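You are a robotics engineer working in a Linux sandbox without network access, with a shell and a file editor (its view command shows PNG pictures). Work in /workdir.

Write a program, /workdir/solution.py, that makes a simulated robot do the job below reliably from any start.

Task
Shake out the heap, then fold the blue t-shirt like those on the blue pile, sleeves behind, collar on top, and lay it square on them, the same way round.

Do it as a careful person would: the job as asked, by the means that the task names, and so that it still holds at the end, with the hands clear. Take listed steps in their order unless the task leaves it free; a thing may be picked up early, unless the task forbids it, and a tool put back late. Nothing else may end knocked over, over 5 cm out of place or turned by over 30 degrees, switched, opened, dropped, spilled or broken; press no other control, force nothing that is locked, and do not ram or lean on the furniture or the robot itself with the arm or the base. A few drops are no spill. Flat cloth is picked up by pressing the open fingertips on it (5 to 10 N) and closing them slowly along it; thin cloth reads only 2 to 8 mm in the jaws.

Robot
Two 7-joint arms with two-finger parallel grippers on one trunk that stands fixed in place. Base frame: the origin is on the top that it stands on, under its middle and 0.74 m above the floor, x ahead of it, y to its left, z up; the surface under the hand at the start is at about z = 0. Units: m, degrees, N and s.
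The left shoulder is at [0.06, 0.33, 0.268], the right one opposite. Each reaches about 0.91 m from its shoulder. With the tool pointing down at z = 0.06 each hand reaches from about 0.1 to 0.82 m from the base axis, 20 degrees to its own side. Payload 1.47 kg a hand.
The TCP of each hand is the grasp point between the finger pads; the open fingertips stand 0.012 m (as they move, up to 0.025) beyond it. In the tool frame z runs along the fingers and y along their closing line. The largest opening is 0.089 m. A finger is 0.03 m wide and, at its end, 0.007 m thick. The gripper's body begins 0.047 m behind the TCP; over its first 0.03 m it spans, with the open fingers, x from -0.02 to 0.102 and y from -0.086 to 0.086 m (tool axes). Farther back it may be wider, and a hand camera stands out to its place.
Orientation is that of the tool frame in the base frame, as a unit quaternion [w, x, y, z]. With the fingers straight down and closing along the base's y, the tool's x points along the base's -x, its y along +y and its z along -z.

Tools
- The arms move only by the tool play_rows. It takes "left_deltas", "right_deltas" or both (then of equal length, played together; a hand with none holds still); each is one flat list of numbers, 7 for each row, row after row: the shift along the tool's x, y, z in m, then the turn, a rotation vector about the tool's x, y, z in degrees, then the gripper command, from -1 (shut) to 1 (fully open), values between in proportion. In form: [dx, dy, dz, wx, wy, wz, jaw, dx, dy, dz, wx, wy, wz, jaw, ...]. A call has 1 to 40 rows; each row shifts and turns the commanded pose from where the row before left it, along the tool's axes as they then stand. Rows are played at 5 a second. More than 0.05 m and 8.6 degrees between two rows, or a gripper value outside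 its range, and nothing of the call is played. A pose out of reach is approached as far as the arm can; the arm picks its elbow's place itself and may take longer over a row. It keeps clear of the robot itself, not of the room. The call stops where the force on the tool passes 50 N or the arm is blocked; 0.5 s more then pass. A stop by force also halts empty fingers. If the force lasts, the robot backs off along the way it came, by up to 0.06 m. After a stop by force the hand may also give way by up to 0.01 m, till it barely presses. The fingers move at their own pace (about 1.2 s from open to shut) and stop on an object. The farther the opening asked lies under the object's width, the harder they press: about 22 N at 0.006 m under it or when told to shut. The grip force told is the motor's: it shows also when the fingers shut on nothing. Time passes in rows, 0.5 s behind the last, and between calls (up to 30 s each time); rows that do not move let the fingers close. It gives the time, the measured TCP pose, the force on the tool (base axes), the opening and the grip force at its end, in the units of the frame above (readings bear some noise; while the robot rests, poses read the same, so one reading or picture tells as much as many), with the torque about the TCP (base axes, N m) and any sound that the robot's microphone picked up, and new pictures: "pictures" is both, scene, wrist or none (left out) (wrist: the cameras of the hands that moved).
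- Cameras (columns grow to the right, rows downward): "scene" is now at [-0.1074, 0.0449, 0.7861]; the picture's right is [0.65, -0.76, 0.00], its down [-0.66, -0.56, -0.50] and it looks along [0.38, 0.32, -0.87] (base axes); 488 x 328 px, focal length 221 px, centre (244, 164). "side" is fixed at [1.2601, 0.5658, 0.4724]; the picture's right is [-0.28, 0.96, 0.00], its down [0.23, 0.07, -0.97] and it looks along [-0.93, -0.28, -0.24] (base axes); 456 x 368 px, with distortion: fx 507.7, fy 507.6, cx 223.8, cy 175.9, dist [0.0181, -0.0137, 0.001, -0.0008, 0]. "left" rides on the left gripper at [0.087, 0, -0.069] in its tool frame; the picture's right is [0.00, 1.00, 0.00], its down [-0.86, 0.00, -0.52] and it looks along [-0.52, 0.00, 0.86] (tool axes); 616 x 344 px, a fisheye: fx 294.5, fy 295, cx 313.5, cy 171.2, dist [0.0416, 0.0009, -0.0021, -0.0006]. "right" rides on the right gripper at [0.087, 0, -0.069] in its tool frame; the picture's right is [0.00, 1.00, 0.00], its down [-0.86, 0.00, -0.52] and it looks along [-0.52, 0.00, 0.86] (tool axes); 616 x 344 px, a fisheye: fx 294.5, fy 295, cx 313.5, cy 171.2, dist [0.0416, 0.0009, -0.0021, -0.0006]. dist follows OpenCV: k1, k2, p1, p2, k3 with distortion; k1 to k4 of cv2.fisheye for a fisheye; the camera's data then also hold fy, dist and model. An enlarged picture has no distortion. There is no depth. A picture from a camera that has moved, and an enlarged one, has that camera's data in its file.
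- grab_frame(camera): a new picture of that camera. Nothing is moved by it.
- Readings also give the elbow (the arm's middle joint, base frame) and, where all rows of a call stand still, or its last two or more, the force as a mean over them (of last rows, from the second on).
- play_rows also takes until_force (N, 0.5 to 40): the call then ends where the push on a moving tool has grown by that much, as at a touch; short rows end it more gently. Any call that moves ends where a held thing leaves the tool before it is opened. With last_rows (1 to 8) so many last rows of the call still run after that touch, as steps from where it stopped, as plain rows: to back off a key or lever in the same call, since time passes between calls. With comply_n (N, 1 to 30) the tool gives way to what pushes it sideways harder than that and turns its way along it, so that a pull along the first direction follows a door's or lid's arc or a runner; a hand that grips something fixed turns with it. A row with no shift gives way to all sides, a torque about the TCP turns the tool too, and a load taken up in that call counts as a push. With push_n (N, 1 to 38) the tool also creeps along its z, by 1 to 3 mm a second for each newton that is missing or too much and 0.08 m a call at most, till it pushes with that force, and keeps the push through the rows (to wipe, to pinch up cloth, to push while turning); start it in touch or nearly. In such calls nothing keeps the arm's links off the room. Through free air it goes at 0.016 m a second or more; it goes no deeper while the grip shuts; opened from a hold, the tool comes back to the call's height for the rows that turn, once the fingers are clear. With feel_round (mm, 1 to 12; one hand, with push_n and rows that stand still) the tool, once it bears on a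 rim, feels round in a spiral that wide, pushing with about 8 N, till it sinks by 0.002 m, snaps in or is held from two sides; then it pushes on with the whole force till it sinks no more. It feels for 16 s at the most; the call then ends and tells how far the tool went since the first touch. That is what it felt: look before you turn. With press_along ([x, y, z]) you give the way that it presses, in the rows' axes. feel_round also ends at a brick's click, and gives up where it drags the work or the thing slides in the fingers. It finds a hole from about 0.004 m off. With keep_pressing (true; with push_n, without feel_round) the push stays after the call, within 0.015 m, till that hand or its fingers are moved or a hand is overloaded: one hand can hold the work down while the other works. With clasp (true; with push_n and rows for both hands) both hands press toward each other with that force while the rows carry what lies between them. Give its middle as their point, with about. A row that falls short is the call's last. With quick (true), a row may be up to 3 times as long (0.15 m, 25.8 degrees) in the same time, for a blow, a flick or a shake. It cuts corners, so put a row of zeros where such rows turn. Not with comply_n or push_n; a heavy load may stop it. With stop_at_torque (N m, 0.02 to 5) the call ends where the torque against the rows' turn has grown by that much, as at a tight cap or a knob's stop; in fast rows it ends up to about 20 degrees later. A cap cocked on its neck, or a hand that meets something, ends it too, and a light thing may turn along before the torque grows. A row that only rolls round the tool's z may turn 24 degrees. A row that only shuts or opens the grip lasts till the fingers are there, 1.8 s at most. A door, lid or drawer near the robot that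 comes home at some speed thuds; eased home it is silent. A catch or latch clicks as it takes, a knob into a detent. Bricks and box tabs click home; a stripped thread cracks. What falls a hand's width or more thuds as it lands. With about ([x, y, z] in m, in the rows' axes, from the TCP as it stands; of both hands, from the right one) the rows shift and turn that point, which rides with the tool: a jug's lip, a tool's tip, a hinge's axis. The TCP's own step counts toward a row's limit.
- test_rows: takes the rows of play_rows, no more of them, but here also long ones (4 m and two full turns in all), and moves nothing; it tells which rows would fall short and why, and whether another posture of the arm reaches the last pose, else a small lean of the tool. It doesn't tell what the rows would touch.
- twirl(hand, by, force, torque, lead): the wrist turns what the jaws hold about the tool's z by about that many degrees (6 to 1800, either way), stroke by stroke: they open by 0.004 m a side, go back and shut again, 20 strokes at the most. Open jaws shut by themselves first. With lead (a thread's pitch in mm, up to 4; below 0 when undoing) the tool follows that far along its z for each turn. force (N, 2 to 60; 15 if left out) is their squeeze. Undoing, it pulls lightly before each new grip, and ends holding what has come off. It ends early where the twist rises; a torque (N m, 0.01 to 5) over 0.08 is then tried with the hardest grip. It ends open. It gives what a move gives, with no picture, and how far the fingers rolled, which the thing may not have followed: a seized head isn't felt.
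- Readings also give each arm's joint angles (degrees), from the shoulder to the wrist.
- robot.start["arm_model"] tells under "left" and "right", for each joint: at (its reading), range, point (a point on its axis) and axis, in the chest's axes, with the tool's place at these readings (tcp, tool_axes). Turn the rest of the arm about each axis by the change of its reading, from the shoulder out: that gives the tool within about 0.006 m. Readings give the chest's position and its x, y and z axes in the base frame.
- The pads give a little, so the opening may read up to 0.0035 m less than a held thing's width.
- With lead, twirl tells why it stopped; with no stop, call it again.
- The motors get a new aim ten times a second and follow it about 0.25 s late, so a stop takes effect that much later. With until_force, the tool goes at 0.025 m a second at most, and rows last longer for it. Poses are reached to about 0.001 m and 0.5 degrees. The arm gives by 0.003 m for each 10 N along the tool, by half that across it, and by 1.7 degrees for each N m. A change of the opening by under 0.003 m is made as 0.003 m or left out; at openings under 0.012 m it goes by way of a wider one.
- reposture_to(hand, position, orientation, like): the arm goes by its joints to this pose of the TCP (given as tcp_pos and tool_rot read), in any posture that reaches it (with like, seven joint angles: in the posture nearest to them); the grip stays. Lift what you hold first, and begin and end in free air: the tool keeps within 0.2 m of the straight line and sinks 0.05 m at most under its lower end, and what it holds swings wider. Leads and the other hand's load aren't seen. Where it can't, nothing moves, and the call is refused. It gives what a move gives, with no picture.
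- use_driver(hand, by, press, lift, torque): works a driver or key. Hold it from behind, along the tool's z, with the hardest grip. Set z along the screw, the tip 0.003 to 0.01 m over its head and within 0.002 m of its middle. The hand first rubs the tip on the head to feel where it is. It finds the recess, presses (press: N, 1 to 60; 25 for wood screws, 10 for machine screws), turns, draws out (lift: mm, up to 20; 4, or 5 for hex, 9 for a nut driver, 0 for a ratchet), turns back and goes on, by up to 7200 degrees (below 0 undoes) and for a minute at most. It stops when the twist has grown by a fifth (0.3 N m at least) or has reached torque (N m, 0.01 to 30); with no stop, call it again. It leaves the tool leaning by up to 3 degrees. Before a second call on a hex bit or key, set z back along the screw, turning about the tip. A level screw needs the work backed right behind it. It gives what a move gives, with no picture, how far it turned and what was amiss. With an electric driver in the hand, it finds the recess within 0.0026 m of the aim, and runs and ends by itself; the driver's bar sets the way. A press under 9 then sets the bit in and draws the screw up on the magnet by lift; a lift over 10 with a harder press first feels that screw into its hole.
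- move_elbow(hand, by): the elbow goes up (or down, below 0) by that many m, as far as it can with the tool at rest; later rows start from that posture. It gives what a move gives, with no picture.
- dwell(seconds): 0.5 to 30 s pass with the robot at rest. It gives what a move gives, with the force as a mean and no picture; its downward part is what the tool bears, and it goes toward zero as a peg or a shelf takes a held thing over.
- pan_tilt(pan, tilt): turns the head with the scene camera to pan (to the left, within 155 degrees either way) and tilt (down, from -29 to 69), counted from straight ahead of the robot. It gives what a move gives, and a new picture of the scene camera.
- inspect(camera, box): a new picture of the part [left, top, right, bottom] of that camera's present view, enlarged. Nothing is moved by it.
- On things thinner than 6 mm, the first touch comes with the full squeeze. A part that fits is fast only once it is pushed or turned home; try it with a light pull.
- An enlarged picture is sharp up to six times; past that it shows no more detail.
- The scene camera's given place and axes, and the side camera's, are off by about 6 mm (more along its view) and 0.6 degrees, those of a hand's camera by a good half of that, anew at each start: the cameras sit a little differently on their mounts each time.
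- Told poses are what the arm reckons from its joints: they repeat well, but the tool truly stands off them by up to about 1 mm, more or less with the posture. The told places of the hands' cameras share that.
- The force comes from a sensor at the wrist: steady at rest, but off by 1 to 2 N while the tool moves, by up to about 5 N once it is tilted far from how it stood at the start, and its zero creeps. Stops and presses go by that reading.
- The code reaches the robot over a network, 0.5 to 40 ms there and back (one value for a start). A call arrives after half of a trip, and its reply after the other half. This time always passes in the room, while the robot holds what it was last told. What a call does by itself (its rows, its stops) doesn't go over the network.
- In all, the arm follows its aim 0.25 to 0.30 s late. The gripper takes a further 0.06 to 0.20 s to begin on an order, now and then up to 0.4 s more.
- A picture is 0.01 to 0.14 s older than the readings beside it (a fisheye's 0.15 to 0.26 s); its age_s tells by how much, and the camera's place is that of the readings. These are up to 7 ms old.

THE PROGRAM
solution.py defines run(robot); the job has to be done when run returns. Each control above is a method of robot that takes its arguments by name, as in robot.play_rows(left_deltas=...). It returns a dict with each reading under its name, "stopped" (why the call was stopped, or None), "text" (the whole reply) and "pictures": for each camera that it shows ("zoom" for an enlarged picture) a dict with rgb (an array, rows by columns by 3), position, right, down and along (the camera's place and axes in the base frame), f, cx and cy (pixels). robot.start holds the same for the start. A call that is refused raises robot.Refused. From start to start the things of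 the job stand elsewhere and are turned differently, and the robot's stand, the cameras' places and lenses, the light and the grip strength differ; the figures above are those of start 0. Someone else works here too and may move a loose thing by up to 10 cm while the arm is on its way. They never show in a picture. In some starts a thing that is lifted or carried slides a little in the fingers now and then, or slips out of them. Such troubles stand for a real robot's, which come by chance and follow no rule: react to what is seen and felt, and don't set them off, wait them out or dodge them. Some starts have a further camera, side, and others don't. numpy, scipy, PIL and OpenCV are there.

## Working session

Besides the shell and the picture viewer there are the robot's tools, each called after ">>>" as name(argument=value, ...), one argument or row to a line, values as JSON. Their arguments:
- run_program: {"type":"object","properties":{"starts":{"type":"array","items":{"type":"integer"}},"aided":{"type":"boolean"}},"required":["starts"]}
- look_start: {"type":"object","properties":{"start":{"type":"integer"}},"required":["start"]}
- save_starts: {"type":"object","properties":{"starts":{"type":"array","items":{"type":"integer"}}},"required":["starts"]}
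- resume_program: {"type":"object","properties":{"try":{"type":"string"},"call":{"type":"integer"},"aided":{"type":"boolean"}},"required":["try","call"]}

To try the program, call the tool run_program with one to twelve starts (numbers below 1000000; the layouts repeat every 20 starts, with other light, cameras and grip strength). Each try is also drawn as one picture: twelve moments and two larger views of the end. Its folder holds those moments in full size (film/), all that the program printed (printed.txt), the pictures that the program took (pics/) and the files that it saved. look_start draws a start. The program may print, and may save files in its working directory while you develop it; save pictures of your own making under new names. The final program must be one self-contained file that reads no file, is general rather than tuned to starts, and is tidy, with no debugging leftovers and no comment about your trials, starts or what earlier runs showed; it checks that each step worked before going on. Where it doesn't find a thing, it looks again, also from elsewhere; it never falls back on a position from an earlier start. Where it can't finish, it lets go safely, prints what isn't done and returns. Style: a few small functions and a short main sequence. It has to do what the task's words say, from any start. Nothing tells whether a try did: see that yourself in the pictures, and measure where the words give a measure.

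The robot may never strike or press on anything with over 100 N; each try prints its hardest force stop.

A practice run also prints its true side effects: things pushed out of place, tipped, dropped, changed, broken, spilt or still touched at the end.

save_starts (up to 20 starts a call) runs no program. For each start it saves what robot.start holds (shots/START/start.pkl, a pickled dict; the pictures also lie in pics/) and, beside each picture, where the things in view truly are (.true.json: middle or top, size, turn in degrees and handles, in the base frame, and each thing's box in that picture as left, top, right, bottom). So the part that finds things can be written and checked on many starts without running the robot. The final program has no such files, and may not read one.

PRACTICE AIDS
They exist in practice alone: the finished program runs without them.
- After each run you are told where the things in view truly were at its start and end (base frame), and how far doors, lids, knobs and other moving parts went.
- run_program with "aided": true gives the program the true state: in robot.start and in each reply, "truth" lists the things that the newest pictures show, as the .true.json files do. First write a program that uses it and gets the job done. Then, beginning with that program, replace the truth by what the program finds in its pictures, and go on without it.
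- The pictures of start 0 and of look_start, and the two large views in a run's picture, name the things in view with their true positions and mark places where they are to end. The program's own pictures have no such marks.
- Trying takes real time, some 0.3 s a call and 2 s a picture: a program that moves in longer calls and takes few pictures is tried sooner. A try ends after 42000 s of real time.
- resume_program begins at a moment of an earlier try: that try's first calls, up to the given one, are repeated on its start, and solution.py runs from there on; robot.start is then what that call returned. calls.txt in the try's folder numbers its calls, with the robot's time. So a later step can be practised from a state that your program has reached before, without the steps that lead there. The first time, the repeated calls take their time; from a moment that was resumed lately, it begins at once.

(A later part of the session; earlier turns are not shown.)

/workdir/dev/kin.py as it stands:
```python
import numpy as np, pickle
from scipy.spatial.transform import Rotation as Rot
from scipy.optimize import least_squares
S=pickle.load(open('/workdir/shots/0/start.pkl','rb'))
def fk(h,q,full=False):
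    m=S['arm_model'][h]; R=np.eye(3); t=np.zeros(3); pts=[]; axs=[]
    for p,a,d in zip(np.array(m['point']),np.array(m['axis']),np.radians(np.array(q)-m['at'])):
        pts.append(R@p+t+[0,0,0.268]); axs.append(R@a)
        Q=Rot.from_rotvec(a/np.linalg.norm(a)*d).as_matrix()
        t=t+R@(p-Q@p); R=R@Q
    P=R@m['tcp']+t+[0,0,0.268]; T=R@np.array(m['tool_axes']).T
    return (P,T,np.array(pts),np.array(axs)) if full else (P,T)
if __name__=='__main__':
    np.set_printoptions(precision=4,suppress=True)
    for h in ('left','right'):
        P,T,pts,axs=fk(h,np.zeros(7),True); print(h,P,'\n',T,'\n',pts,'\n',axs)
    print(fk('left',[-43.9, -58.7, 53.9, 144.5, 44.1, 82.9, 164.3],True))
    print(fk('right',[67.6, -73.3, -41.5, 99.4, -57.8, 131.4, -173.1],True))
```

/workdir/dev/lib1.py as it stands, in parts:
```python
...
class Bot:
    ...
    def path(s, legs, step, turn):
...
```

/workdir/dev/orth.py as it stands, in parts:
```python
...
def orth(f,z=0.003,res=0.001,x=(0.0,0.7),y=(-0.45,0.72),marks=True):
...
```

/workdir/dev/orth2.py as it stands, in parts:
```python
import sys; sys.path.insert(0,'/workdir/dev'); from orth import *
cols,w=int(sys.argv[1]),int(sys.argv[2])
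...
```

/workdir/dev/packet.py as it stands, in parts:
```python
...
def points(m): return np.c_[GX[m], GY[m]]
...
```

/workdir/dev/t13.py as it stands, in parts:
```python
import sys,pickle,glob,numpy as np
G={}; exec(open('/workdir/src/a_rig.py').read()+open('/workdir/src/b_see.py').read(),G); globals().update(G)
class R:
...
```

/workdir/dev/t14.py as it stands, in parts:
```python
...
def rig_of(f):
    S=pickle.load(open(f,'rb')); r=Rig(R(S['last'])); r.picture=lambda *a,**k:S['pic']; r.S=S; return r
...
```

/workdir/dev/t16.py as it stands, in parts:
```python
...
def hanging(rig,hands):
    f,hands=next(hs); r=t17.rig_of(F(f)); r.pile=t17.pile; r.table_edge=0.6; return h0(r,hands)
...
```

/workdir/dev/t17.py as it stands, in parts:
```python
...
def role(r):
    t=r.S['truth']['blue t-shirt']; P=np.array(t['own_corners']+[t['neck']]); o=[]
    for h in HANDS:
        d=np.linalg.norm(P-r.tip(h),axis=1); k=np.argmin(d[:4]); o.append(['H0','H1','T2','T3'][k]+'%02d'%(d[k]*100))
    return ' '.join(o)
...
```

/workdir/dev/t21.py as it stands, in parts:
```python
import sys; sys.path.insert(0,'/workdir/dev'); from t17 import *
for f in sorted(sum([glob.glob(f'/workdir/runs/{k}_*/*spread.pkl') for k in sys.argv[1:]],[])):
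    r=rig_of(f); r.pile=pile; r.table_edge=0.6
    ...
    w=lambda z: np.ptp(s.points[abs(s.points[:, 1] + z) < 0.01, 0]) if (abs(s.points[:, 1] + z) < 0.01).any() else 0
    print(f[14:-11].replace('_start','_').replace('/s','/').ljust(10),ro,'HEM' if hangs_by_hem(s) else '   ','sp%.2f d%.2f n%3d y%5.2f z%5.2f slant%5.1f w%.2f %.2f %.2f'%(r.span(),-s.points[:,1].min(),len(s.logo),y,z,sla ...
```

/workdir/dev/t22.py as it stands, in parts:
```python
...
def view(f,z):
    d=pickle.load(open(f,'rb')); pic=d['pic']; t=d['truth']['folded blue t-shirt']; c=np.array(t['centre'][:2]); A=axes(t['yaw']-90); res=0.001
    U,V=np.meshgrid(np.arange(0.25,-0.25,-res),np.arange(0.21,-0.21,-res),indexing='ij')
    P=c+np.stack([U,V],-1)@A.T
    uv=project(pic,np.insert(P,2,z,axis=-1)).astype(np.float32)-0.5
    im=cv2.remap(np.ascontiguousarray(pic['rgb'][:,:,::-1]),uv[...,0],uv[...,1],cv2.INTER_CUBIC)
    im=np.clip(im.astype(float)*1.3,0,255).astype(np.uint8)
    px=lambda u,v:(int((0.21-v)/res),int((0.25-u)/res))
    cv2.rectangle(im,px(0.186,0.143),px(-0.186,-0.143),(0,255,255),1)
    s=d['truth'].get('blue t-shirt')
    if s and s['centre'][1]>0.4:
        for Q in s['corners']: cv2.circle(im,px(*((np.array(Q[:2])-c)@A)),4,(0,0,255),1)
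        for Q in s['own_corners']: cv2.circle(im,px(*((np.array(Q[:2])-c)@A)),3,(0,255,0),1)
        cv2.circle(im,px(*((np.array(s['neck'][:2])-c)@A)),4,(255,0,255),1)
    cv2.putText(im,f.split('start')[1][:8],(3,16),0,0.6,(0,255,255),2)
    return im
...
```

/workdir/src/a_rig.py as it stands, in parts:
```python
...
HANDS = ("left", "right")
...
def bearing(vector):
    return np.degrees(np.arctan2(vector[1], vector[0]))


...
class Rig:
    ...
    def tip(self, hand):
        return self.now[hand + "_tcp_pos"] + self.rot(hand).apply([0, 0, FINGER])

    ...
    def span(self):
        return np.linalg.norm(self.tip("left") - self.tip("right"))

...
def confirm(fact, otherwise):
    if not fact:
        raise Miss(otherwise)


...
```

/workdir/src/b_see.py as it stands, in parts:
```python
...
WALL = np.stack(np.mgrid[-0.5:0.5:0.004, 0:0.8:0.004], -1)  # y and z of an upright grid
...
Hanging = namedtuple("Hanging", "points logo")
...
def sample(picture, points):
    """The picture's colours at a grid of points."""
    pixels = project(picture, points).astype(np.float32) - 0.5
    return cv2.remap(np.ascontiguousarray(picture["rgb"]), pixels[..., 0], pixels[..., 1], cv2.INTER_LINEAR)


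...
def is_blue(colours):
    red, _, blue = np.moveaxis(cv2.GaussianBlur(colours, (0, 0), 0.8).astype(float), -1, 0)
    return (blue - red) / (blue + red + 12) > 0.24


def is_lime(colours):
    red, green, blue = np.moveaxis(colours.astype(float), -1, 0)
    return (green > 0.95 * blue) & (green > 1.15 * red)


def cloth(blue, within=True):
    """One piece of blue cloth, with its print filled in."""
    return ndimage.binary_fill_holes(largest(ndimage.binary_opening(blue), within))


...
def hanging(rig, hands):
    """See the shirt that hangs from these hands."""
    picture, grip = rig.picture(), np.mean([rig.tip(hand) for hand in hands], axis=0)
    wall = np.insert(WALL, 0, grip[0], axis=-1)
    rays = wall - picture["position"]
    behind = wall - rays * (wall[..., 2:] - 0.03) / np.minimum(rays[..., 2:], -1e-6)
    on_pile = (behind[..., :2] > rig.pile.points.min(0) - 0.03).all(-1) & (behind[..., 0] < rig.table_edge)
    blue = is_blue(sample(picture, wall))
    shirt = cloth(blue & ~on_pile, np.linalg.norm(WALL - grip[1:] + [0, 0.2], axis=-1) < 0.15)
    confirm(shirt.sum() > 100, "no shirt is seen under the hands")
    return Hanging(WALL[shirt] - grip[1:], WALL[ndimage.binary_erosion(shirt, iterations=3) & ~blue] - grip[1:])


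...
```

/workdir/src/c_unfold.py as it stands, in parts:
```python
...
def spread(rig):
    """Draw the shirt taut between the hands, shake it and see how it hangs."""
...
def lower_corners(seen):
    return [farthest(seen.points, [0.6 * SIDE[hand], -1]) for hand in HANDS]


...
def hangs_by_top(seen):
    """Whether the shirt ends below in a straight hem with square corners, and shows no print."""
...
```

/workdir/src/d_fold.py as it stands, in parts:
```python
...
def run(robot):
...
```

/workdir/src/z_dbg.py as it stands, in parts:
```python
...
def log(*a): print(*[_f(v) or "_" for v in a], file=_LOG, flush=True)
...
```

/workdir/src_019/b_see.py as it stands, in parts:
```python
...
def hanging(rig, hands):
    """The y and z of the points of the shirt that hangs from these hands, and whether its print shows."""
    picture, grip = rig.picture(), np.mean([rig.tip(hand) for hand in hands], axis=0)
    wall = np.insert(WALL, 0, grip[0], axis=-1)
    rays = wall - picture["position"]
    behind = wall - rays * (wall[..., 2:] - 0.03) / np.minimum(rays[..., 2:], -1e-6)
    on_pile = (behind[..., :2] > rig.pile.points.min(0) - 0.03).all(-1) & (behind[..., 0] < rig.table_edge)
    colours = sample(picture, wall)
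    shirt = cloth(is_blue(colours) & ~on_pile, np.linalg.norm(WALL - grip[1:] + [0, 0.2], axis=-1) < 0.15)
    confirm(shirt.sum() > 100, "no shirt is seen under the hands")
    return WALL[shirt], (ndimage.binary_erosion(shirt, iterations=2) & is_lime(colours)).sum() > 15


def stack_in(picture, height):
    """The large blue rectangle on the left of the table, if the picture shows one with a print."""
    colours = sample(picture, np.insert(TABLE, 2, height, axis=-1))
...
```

View /workdir/v/m.png

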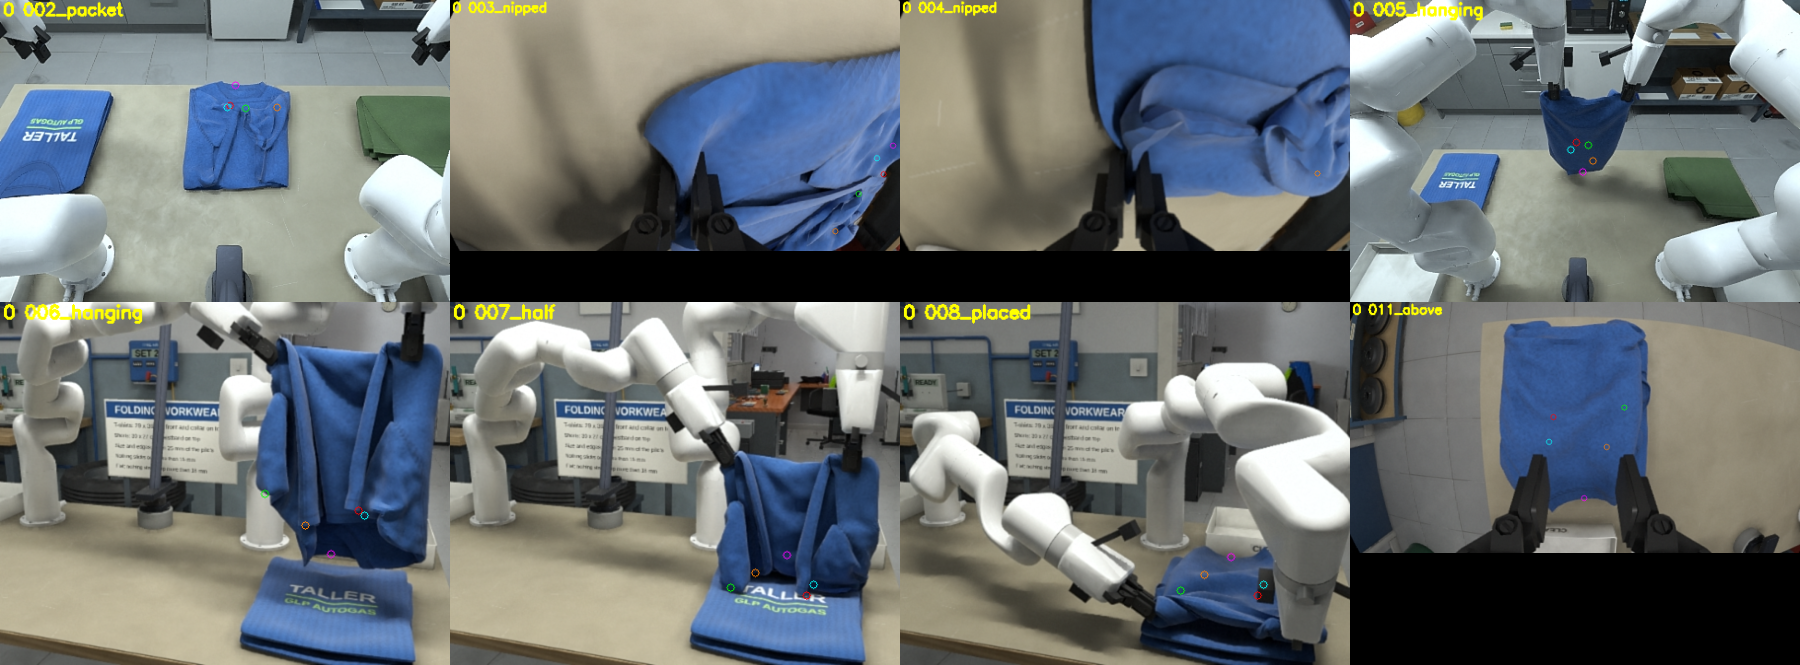

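```bash
cd /workdir; cat > dev/t23.py <<'E'
import sys; sys.path.insert(0,'/workdir/dev'); from t17 import *
for f in sorted(sum([glob.glob(f'/workdir/runs/{k}_*/*spread.pkl') for k in sys.argv[1:]],[])):
    r=rig_of(f); r.pile=pile; r.table_edge=0.6; ro=role(r)
    if ro[0]!=ro[5]: continue
    s=hanging(r,HANDS); t=r.S['truth']['blue t-shirt']; g=(r.tip('left')+r.tip('right'))/2
    P=np.array([t['neck']]) if ro[0]=='H' else np.array(t['own_corners'][:2]); l,rr=lower_corners(s)
    print(f[14:-11].replace('_start','_').replace('/s','/').ljust(10),ro,'TOP' if hangs_by_top(s) else '   ','sp%.2f d%.2f'%(r.span(),-s.points[:,1].min()),'true',r3(P-g),'cor',r3(l),r3(rr),len(s.logo))
E
python dev/t23.py 020 022 | sed 's/, /,/g'; grep -h "^trail" runs/022_start{81,82,83,84,87,94}/log.txt | cut -c1-200
```

```text
020_64/012 H103 H002     sp0.39 d0.66 true [[-0.008,0.068,-0.629]] cor [0.145,-0.656] [-0.227,-0.58] 611
020_67/015 T200 T300 TOP sp0.65 d0.56 true [[-0.012,-0.227,-0.537],[0.01,0.218,-0.54]] cor [0.192,-0.548] [-0.224,-0.556] 0
020_69/021 T200 T301 TOP sp0.64 d0.59 true [[-0.041,-0.218,-0.545],[-0.004,0.228,-0.544]] cor [0.216,-0.556] [-0.224,-0.588] 0
020_70/007 T301 T203 TOP sp0.63 d0.44 true [[-0.003,0.247,-0.412],[-0.009,-0.209,-0.427]] cor [0.225,-0.431] [-0.203,-0.439] 0
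020_70/010 H002 H101     sp0.42 d0.67 true [[-0.009,-0.008,-0.664]] cor [0.228,-0.587] [-0.2,-0.615] 37
020_76/012 T200 T300 TOP sp0.63 d0.55 true [[-0.002,-0.18,-0.543],[-0.008,0.287,-0.465]] cor [0.284,-0.481] [-0.168,-0.549] 0
020_76/015 H101 H002     sp0.42 d0.66 true [[0.02,0.005,-0.669]] cor [0.211,-0.609] [-0.261,-0.577] 446
020_79/013 H101 H002     sp0.42 d0.63 true [[0.018,0.019,-0.647]] cor [0.252,-0.576] [-0.236,-0.576] 681
022_80/017 T301 T224     sp0.35 d0.56 true [[-0.037,0.186,-0.505],[0.08,-0.138,-0.588]] cor [0.2,-0.541] [-0.132,-0.557] 0
022_81/011 T329 T300     sp0.30 d0.74 true [[-0.017,-0.086,-0.549],[-0.011,0.059,-0.692]] cor [0.119,-0.74] [-0.169,-0.608] 0
022_81/016 T201 T301 TOP sp0.66 d0.54 true [[-0.004,-0.2,-0.53],[0.002,0.255,-0.515]] cor [0.248,-0.521] [-0.188,-0.537] 0
022_81/019 H101 H002     sp0.41 d0.66 true [[0.017,0.004,-0.668]] cor [0.212,-0.599] [-0.184,-0.611] 782
022_82/013 T201 T303 TOP sp0.56 d0.46 true [[0.055,-0.291,-0.446],[0.039,0.163,-0.486]] cor [0.14,-0.46] [-0.228,-0.424] 2
022_82/019 H101 H002     sp0.41 d0.68 true [[0.003,-0.018,-0.671]] cor [0.164,-0.62] [-0.232,-0.592] 287
022_83/013 T201 T301 TOP sp0.64 d0.52 true [[-0.004,-0.266,-0.499],[0.017,0.2,-0.53]] cor [0.18,-0.521] [-0.256,-0.513] 0
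022_83/016 H102 H002     sp0.43 d0.66 true [[0.016,0.001,-0.669]] cor [0.103,-0.64] [-0.233,-0.592] 755
022_84/011 H101 H002     sp0.41 d0.60 true [[0.019,0.002,-0.622]] cor [0.181,-0.541] [-0.235,-0.529] 665
022_86/015 T228 T300     sp0.39 d0.71 true [[0.075,-0.191,-0.545],[-0.017,0.169,-0.678]] cor [0.156,-0.705] [-0.156,-0.589] 2
022_87/011 T300 T214 TOP sp0.44 d0.55 true [[0.019,0.227,-0.495],[0.048,-0.193,-0.557]] cor [0.212,-0.488] [-0.16,-0.54] 0
022_87/018 H001 H100     sp0.40 d0.68 true [[-0.012,-0.013,-0.671]] cor [0.236,-0.585] [-0.132,-0.657] 0
022_88/011 H101 H002     sp0.41 d0.57 true [[0.031,0.015,-0.597]] cor [0.248,-0.525] [-0.196,-0.533] 547
022_88/015 T300 T218     sp0.39 d0.59 true [[-0.036,0.188,-0.54],[0.072,-0.216,-0.571]] cor [0.191,-0.593] [-0.157,-0.561] 282
022_91/017 T303 T201     sp0.52 d0.48 true [[0.098,0.13,-0.482],[0.011,-0.225,-0.49]] cor [0.119,-0.436] [-0.209,-0.484] 0
022_94/011 T200 T300 TOP sp0.66 d0.49 true [[0.016,-0.24,-0.498],[0.011,0.228,-0.475]] cor [0.212,-0.469] [-0.22,-0.489] 0
022_94/017 H100 H002     sp0.41 d0.65 true [[0.016,-0.002,-0.666]] cor [0.24,-0.576] [-0.212,-0.596] 764
022_95/017 H103 H002     sp0.36 d0.58 true [[0.037,-0.032,-0.586]] cor [0.044,-0.577] [-0.244,-0.529] 564
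022_97/011 H101 H002     sp0.37 d0.64 true [[0.01,0.044,-0.635]] cor [0.12,-0.617] [-0.24,-0.637] 598
trail t=173.8 w=0.0048,0.0027 ->None span=0.660 depth=0.529 slack=0.180 rest=0.050 tilt=-0.009 beyond=0.668 height=0.349 _=0
trail t=203.2 w=0.0032,0.0032 ->None span=0.388 depth=0.663 slack=0.235 rest=0.290 tilt=0.000 beyond=0.668 height=0.428 _=0
trail t=129.8 w=0.0042,0.0065 ->None span=0.556 depth=0.442 slack=0.180 rest=0.050 tilt=0.020 beyond=0.669 height=0.344 _=3
trail t=128.7 w=0.004,0.0047 ->None span=0.637 depth=0.517 slack=0.180 rest=0.050 tilt=0.004 beyond=0.668 height=0.337 _=0
trail t=157.8 w=0.0032,0.0035 ->None span=0.405 depth=0.656 slack=0.235 rest=0.290 tilt=0.000 beyond=0.668 height=0.421 _=0
trail t=115.3 w=0.0036,0.0043 ->None span=0.389 depth=0.605 slack=0.235 rest=0.290 tilt=0.000 beyond=0.669 height=0.487 _=4
trail t=117.4 w=0.0039,0.0039 ->None span=0.441 depth=0.514 slack=0.180 rest=0.050 tilt=-0.029 beyond=0.668 height=0.447 _=4
trail t=118.7 w=0.004,0.0036 ->None span=0.660 depth=0.479 slack=0.180 rest=0.050 tilt=-0.011 beyond=0.670 height=0.377 _=3
trail t=143.4 w=0.0036,0.0036 ->None span=0.392 depth=0.652 slack=0.235 rest=0.290 tilt=0.000 beyond=0.670 height=0.417 _=0
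```

```bash
cd /workdir; cat > dev/t24.py <<'E'
import sys; sys.path.insert(0,'/workdir/dev'); from t17 import *
rows=[]
for f in sorted(sum([glob.glob(f'/workdir/runs/{k}_*/*spread.pkl') for k in ('007','019','020','022')],[])):
    r=rig_of(f); colours,blue,shirt,grip=sil(r); c=cv2.GaussianBlur(colours,(0,0),0.8).astype(float); R,G,B=np.moveaxis(c,-1,0)
    q=(B-R)/(B+R+12); pic=r.S['pic']['rgb'].astype(float); qp=(pic[...,2]-pic[...,0])/(pic[...,2]+pic[...,0]+12)
    inner=ndimage.binary_erosion(ndimage.binary_fill_holes(ndimage.binary_closing(shirt,iterations=4)),iterations=3)
    R,G,B=np.moveaxis(colours.astype(float),-1,0); g=(2*G-R-B)/(R+G+B+12); g0=np.median(g[shirt])
    bg=~ndimage.binary_dilation(shirt,iterations=5)&(colours.sum(-1)>60)&(abs(WALL[...,0])<0.35)
    rows.append((f[14:-11].replace('_start','_').replace('/s','/'),role(r),np.median(qp),np.median(q[shirt]),np.percentile(q[bg],90),g0,(ndimage.binary_erosion(shirt,iterations=3)&~blue).sum(),*[(inner&(g>g0+t)).sum() for t in(0.1,0.15,0.2)],(inner&is_lime(colours)).sum()))
A=np.array([r[2:] for r in rows]); print(len(A)); print('pct',np.round(np.percentile(A[:,:4],[0,10,50,90,100],axis=0).T,2).tolist())
for r in rows:
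    if (r[6]>90)!=(r[8]>25) or 15<r[6]<300 or 3<r[8]<60: print(r[0].ljust(10),r[1],'%.2f %.2f %.2f %.2f'%r[2:6],r[6:])
print(sorted(A[:,6].astype(int)))
E
python dev/t24.py | sed 's/np.int64(\([0-9]*\))/\1/g'
```

```text
171
pct [[-0.07, -0.04, -0.0, 0.03, 0.05], [0.35, 0.39, 0.42, 0.46, 0.48], [-0.07, -0.04, 0.0, 0.04, 0.07], [-0.11, -0.09, -0.08, -0.06, -0.05]]
007_10/004 H001 T201 -0.05 0.37 -0.05 -0.07 (24, 0, 0, 0, 0)
007_12/007 H001 T304 0.05 0.47 0.07 -0.09 (68, 106, 81, 53, 64)
007_21/004 H002 T202 -0.05 0.38 -0.04 -0.06 (37, 0, 0, 0, 0)
007_5/006  T202 H001 0.04 0.46 0.04 -0.08 (252, 96, 76, 51, 63)
007_7/007  H002 T200 -0.02 0.41 -0.01 -0.07 (19, 0, 0, 0, 0)
019_41/013 H101 T302 0.01 0.44 0.01 -0.09 (247, 0, 0, 0, 0)
019_41/017 H102 T300 0.01 0.45 0.01 -0.09 (225, 0, 0, 0, 0)
019_42/021 T300 H101 -0.05 0.40 -0.04 -0.07 (17, 0, 0, 0, 0)
019_44/015 T200 H000 0.02 0.44 0.04 -0.11 (230, 0, 0, 0, 0)
019_44/019 T201 H000 0.03 0.45 0.04 -0.11 (228, 16, 12, 6, 9)
019_44/023 T303 T211 0.03 0.44 0.04 -0.11 (0, 66, 50, 41, 42)
019_45/014 H001 H103 -0.06 0.37 -0.05 -0.07 (105, 70, 50, 24, 50)
019_49/018 H103 T302 0.00 0.42 0.00 -0.08 (245, 4, 0, 0, 0)
019_50/011 T213 T303 -0.04 0.39 -0.04 -0.06 (32, 0, 0, 0, 0)
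019_50/013 H107 T303 -0.04 0.41 -0.04 -0.07 (238, 0, 0, 0, 0)
019_52/013 H110 T301 -0.01 0.43 0.00 -0.08 (280, 0, 0, 0, 0)
020_63/012 H102 T304 0.01 0.44 0.02 -0.07 (0, 13, 12, 8, 9)
020_70/010 H002 H101 -0.03 0.40 -0.02 -0.07 (37, 0, 0, 0, 0)
022_82/019 H101 H002 -0.07 0.35 -0.04 -0.07 (287, 433, 248, 35, 351)
022_86/011 H000 T200 -0.00 0.44 0.00 -0.07 (36, 0, 0, 0, 0)
022_87/011 T300 T214 0.03 0.45 0.04 -0.08 (0, 247, 201, 157, 174)
022_88/015 T300 T218 0.02 0.44 0.04 -0.08 (282, 253, 215, 137, 169)
[0, 0, 0, 0, 0, 0, 0, 0, 0, 0, 0, 0, 0, 0, 0, 0, 0, 0, 0, 0, 0, 0, 0, 0, 0, 0, 0, 0, 0, 0, 0, 0, 0, 0, 0, 0, 0, 0, 0, 0, 0, 0, 0, 0, 0, 0, 0, 0, 0, 0, 0, 0, 0, 0, 0, 0, 0, 0, 0, 0, 0, 0, 0, 0, 0, 0, 0, 0, 0, 0, 0, 0, 0, 0, 0, 0, 0, 0, 0, 0, 0, 0, 0, 0, 0, 0, 0, 0, 0, 0, 0, 0, 0, 0, 0, 0, 0, 0, 0, 0, 0, 0, 0, 0, 0, 0, 0, 0, 0, 0, 0, 0, 0, 1, 2, 12, 12, 50, 50, 67, 68, 70, 70, 76, 81, 82, 90, 161, 164, 165, 199, 201, 210, 215, 216, 228, 228, 228, 230, 231, 236, 238, 241, 244, 247, 248, 250, 250, 251, 256, 257, 258, 260, 260, 261, 261, 263, 268, 268, 271, 271, 272, 272, 273, 273, 279, 280, 281, 284, 285, 289]
```

```bash
cd /workdir; grep -h -m2 "short pinch\|STOP pinch" runs/020_start{62,63,64,65,68,72,73}/log.txt runs/022_start80/log.txt | cut -c1-260; cat dev/t20.py; cat dev/mock.py | head -70; python - <<'E'
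import glob,re,subprocess
fs=[]
for s in (64,68,72,73):
    L=open(f'/workdir/runs/020_start{s}/log.txt').read(); i=L.index('short pinch'); k=int(re.findall(r'snap (\d+)',L[:i])[-1]); fs+=glob.glob(f'/workdir/runs/020_start{s}/s{k:03d}*')
subprocess.run(['python','/workdir/dev/orth.py','4','450']+fs)
E
```

```text
  short pinch right 0.009 [0.29,0.15,0.002] [32, 34, 35, 113, -29, 42, 78]
  STOP pinch stopped in row 10 (left hand): the force on the tool passed its limit at 64 N (the readings are from after the stop) (hand on the other arm) left [0.323,-0.121,0.126] [24, 18, 39, 112, -14, 55, 63]
  short pinch right 0.011 [0.335,0.077,0.002] [26, 25, 31, 123, -22, 36, 4]
  STOP pinch stopped in row 8 (left hand): the arm was blocked (upper arm on something outside); the commanded pose is now the measured one left [0.368,0.143,0.095] [126, 63, -103, 142, 62, 77, 23]
  short pinch right 0.009 [0.29,0.148,0.002] [31, 34, 35, 113, -29, 41, 78]
  short pinch right 0.155 [0.283,0.208,0.002] [82, 18, -25, 109, 10, 54, 20]
  short pinch left 0.024 [0.364,-0.141,0.002] [87, 38, -36, 104, 34, 47, -2]
  short pinch right 0.009 [0.292,0.146,0.002] [32, 33, 35, 113, -29, 42, 76]
  short pinch right 0.112 [0.39,0.169,0.002] [46, 27, 10, 96, -6, 57, 47]
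  short pinch right 0.108 [0.381,0.16,0.002] [70, 26, -17, 99, 9, 56, 15]
  short pinch right 0.108 [0.381,0.16,0.002] [70, 27, -18, 99, 10, 56, 14]
  short pinch right 0.009 [0.274,0.157,0.002] [34, 34, 34, 112, -29, 42, 40]
  short pinch left 0.104 [0.427,-0.186,0.002] [54, 35, -1, 84, 1, 61, 20]
  STOP pinch an arm falls short of its way left [0.52,-0.147,0.115] [38, 44, 13, 68, -10, 68, 60]
import sys,pickle,numpy as np; sys.path.insert(0,'/workdir/dev'); import mock,kin
from t14 import *
S=pickle.load(open('/workdir/shots/0/start.pkl','rb')); m=mock.Mock(S,None)
N=['base','upper','fore','wrist','hand','bar','cam','finger']
def gap(goals):
    A={}
    for h,g in goals.items():
        q,e=m.ik(h,g.tip-g.rot.apply([0,0,FINGER]),g.rot,np.array([30 if h=='left' else -70,-19,0,120,0,80,-40.]))
        P,T,pts,_=kin.fk(h,q,True); A[h]=[(pts[0]*[1,1,0],pts[0],.063),(pts[0],pts[3],.055),(pts[3],pts[5],.05),(pts[5],pts[6],.045),(pts[6],P-T[:,2]*.08,.045),(P-T[:,2]*.06-T[:,1]*.065,P-T[:,2]*.06+T[:,1]*.065,.022),(P-T[:,2]*.07,P-T[:,2]*.07+T[:,0]*.09,.022),(P-T[:,2]*.05,P+T[:,2]*.01,.016)]; A[h+'q']=np.round(q).astype(int).tolist()
    return sorted((round(mock.segd(a,b,c,e)-r-t,3),N[i],N[j]) for i,(a,b,r) in enumerate(A['left']) for j,(c,e,t) in enumerate(A['right']))[:2],A['leftq'],A['rightq']
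if __name__=='__main__':
  for c in (0.351,0.483),(0.352,0.54):
    for z in 0.435,0.385:
      for ll,rl in [((0,0),(0,25)),((-25,0),(0,25)),((0,0),(-15,25)),((-20,0),(-20,25)),((0,15),(-15,25))]:
        print(c,z,ll,rl,*gap({'left':pose('left',[c[0]-0.19,c[1]+0.105,z],90,ll),'right':pose('right',[c[0]-0.19,c[1]-0.115,z],90,rl)}))
"""kinematic dry run: python dev/mock.py prog.py [start.pkl-like last state]"""
import sys,pickle,numpy as np,os
sys.path.insert(0,'/workdir/dev')
from scipy.spatial.transform import Rotation as Rot
from scipy.optimize import least_squares
import kin
LO=np.array([-360,-117,-360,-11,-360,-97,-360.]);HI=np.array([360,120,360,225,360,180,360.])
def segd(a,b,c,d):
    t=np.linspace(0,1,8)[:,None]; P=a+(b-a)*t; Q=c+(d-c)*t
    return np.linalg.norm(P[:,None]-Q[None],axis=2).min()
class Refused(Exception): pass
class Mock:
    Refused=Refused
    def __init__(s,last,pics):
        s.q={h:np.array(last[h+'_joint angles'],float) for h in('left','right')}; s.t=last['time']; s.pics=pics; s.n=0
        s.p={h:np.array(last[h+'_tcp_pos']) for h in s.q}; s.R={h:Rot.from_quat(np.roll(last[h+'_tool_rot'],-1)) for h in s.q}
        s.w={h:last[h+'_grip_width'] for h in s.q}; s.start=s.out(); s.start['pictures']=last.get('pictures',{})
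    def out(s,**k):
        o=dict(time=round(s.t,1),stopped=None,text='',pictures={})
        for h in s.q:
            o.update({h+'_tcp_pos':s.p[h].round(4).tolist(),h+'_tool_rot':np.roll(s.R[h].as_quat(),1).tolist(),h+'_grip_width':s.w[h],h+'_grasp_force':20.,h+'_force':[0,0,0],h+'_torque':[0,0,0],h+'_joint angles':s.q[h].tolist()})
        o.update(k); return o
    def ik(s,h,p,R,q0):
        def f(q):
            P,T=kin.fk(h,q); return np.r_[(P-p)*100,(Rot.from_matrix(T)*R.inv()).as_rotvec()*30,(q-q0)*0.0005,q[2]*0.002]
        r=least_squares(f,q0,method='lm',max_nfev=300); return r.x,np.linalg.norm(r.fun[:6])/100
    def play_rows(s,left_deltas=None,right_deltas=None,quick=False,pictures=None,**kw):
        D={h:np.reshape(d,(-1,7)) for h,d in(('left',left_deltas),('right',right_deltas)) if d is not None}; n=len(next(iter(D.values()))); s.n+=1; W={}
        def warn(k,v,big=True):
            if k not in W or (v>W[k][0] if big else v<W[k][0]): W[k]=(round(float(v),3),i)
        for i in range(n):
            for h,d in D.items():
                r=d[i]; k=3 if quick else 1
                if np.linalg.norm(r[:3])>0.05*k+1e-9 or np.linalg.norm(r[3:6])>8.6*k+1e-9 and (np.linalg.norm(r[3:5])>1e-6 or abs(r[5])>24): raise Refused(f'row {r}')
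                s.p[h]=s.p[h]+s.R[h].apply(r[:3]); s.R[h]=s.R[h]*Rot.from_rotvec(r[3:6],degrees=True); s.w[h]=max(0.005,(r[6]+1)*0.0445)
                q,e=s.ik(h,s.p[h],s.R[h],s.q[h]); dq=abs(q-s.q[h]).max(); s.q[h]=q
                if e>0.003: warn(h+' short',e)
                if dq>42: warn(h+' dq',dq)
                ex=kin.fk(h,q,True)[2][3][0]
                if ex<-0.125: warn(h+' elbow x',ex,False)
                if q[3]>177: warn(h+' J4',q[3])
                if abs(q[6])>175: warn(h+' J7',abs(q[6]))
            A={}
            for h in s.q:
                P,T,pts,_=kin.fk(h,s.q[h],True); A[h]=[(pts[0]*[1,1,0],pts[0],.063),(pts[0],pts[3],.055),(pts[3],pts[5],.05),(pts[5],pts[6],.045),(pts[6],P-T[:,2]*.08,.045),(P-T[:,2]*.06-T[:,1]*.065,P-T[:,2]*.06+T[:,1]*.065,.022),(P-T[:,2]*.07,P-T[:,2]*.07+T[:,0]*.09,.022),(P-T[:,2]*.05,P+T[:,2]*.01,.016)]
            d=min(segd(a,b,c,e)-r-t for a,b,r in A['left'] for c,e,t in A['right'])
            if d<0.04: warn('gap',d,False)
        s.t+=n*0.2+0.5
        if W: print(f'call {s.n} t={s.t:.1f} rows {n}',W,{h:s.p[h].round(2).tolist() for h in D})
        return s.out()
    def reposture_to(s,hand,position,orientation,like=None):
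        s.p[hand]=np.array(position); s.R[hand]=Rot.from_quat(np.roll(orientation,-1)); s.q[hand],_=s.ik(hand,s.p[hand],s.R[hand],np.array(like)); s.t+=4; return s.out()
    def pic(s): return s.out(pictures={'scene':s.pics(s)})
    def grab_frame(s,camera): return s.pic()
    def inspect(s,camera,box): return s.pic()
    def pan_tilt(s,pan,tilt): return s.pic()
    def dwell(s,seconds): s.t+=seconds; return s.out()
def synth(polys,base):
    import cv2,vis
    pic=dict(base); im=np.zeros_like(base['rgb']); im[:]=(170,165,140)
    for P in polys:
        P=np.array(P,float); P=np.c_[P,np.zeros(len(P))] if P.shape[1]==2 else P
        cv2.fillPoly(im,[np.round((vis.project(pic,P)-.5)*16).astype(np.int32)],(60,100,180),shift=4)
    pic['rgb']=im; return pic
```

View /workdir/v/m.png

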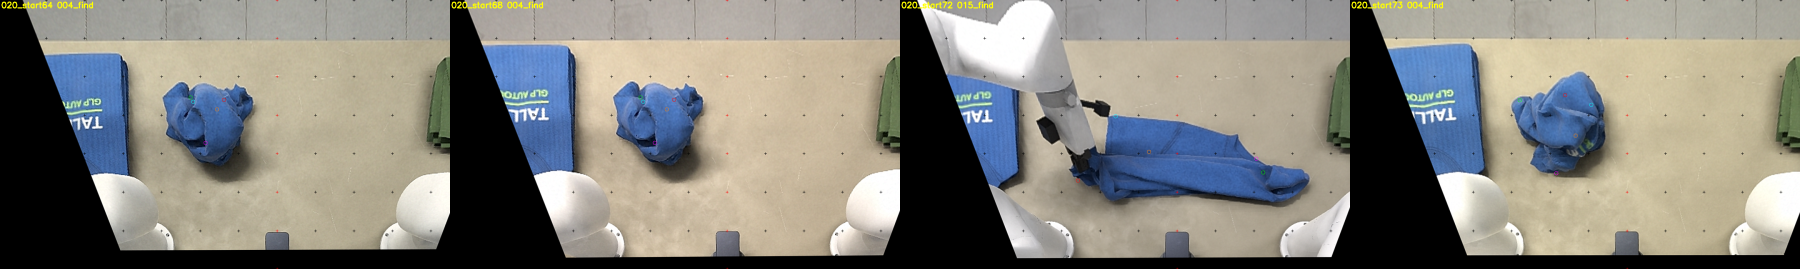

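```bash
cd /workdir; cp -r src src_022; python - <<'E'
import re
def sub(f,a,b):
    s=open(f).read(); assert s.count(a)==1,(f,a,s.count(a)); open(f,'w').write(s.replace(a,b))
B,C,D='src/b_see.py','src/c_unfold.py','src/d_fold.py'
sub(B,'''    blue = is_blue(sample(picture, wall))
    shirt = cloth(blue & ~on_pile, np.linalg.norm(WALL - grip[1:] + [0, 0.2], axis=-1) < 0.15)
    confirm(shirt.sum() > 100, "no shirt is seen under the hands")
    return Hanging(WALL[shirt] - grip[1:], WALL[ndimage.binary_erosion(shirt, iterations=3) & ~blue] - grip[1:])
''','''    colours = sample(picture, wall)
    blue = is_blue(colours)
    shirt = cloth(blue & ~on_pile, np.linalg.norm(WALL - grip[1:] + [0, 0.2], axis=-1) < 0.15)
    confirm(shirt.sum() > 100, "no shirt is seen under the hands")
    lime = is_lime(colours) & ndimage.binary_fill_holes(ndimage.binary_closing(shirt, iterations=4))
    marks = ndimage.binary_erosion(shirt, iterations=3) & ~blue
    return Hanging(WALL[shirt] - grip[1:], WALL[lime] - grip[1:], WALL[lime if lime.sum() > 30 else marks] - grip[1:])
''')
E
cat > dev/t25.py <<'E'
import sys; sys.path.insert(0,'/workdir/dev'); from t17 import *
o=[]
for f in sorted(sum([glob.glob(f'/workdir/runs/{k}_*/*spread.pkl') for k in ('007','019','020','022')],[])):
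    r=rig_of(f); colours,blue,shirt,grip=sil(r); ro=role(r)
    lime = is_lime(colours) & ndimage.binary_erosion(ndimage.binary_fill_holes(ndimage.binary_closing(shirt, iterations=4)),iterations=2)
    marks = ndimage.binary_erosion(shirt, iterations=3) & ~blue; o.append((lime.sum(),marks.sum()))
    if ro[0]=='H'==ro[5] and lime.sum()>5:
        L=WALL[lime]-grip[1:]; c=np.cov(L.T); P=WALL[shirt]-grip[1:]
        print(f[14:-11],ro,lime.sum(),r3(np.median(L,0)),r3(np.ptp(L,axis=0)),round(bearing([c[0,0]-c[1,1],2*c[0,1]])/2,1),'d%.3f sp%.3f'%(-P[:,1].min(),r.span()))
print(sorted((int(a),int(b)) for a,b in o if (a or b>10) and a<140))
E
sed -i 's/WALL\[lime\] - grip\[1:\], WALL\[lime if/WALL[lime if/' src/b_see.py; python dev/t25.py
```

```text
019_start44/s011 H101 H000 158 [-0.006, -0.47] [0.152, 0.036] -0.7 d0.710 sp0.455
019_start45/s014 H001 H103 50 [-0.116, -0.354] [0.028, 0.044] 54.9 d0.622 sp0.352
020_start64/s012 H103 H002 225 [0.045, -0.436] [0.148, 0.048] 8.0 d0.656 sp0.386
020_start76/s015 H101 H002 144 [0.003, -0.457] [0.152, 0.036] -3.0 d0.657 sp0.423
020_start79/s013 H101 H002 261 [0.02, -0.436] [0.148, 0.044] 4.2 d0.632 sp0.419
022_start81/s019 H101 H002 295 [0.008, -0.467] [0.16, 0.04] -1.0 d0.663 sp0.408
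022_start82/s019 H101 H002 351 [-0.012, -0.48] [0.164, 0.044] -1.4 d0.676 sp0.406
022_start83/s016 H102 H002 247 [0.003, -0.468] [0.16, 0.036] 0.7 d0.656 sp0.426
022_start84/s011 H101 H002 224 [0.009, -0.401] [0.148, 0.036] 0.6 d0.605 sp0.410
022_start88/s011 H101 H002 193 [0.016, -0.381] [0.144, 0.044] 6.1 d0.573 sp0.409
022_start94/s017 H100 H002 252 [0.008, -0.472] [0.168, 0.044] -5.6 d0.652 sp0.413
022_start95/s017 H103 H002 185 [-0.012, -0.377] [0.144, 0.048] 7.4 d0.577 sp0.365
022_start97/s011 H101 H002 242 [0.028, -0.441] [0.148, 0.06] 11.9 d0.645 sp0.370
[(0, 13), (0, 17), (0, 19), (0, 24), (0, 32), (0, 36), (0, 37), (0, 37), (0, 225), (0, 230), (0, 238), (0, 245), (0, 247), (0, 280), (1, 0), (1, 13), (2, 0), (2, 0), (3, 0), (9, 228), (12, 0), (48, 300), (50, 105), (52, 0), (58, 350), (59, 343), (63, 252), (64, 68), (77, 369), (88, 335), (91, 415)]
```

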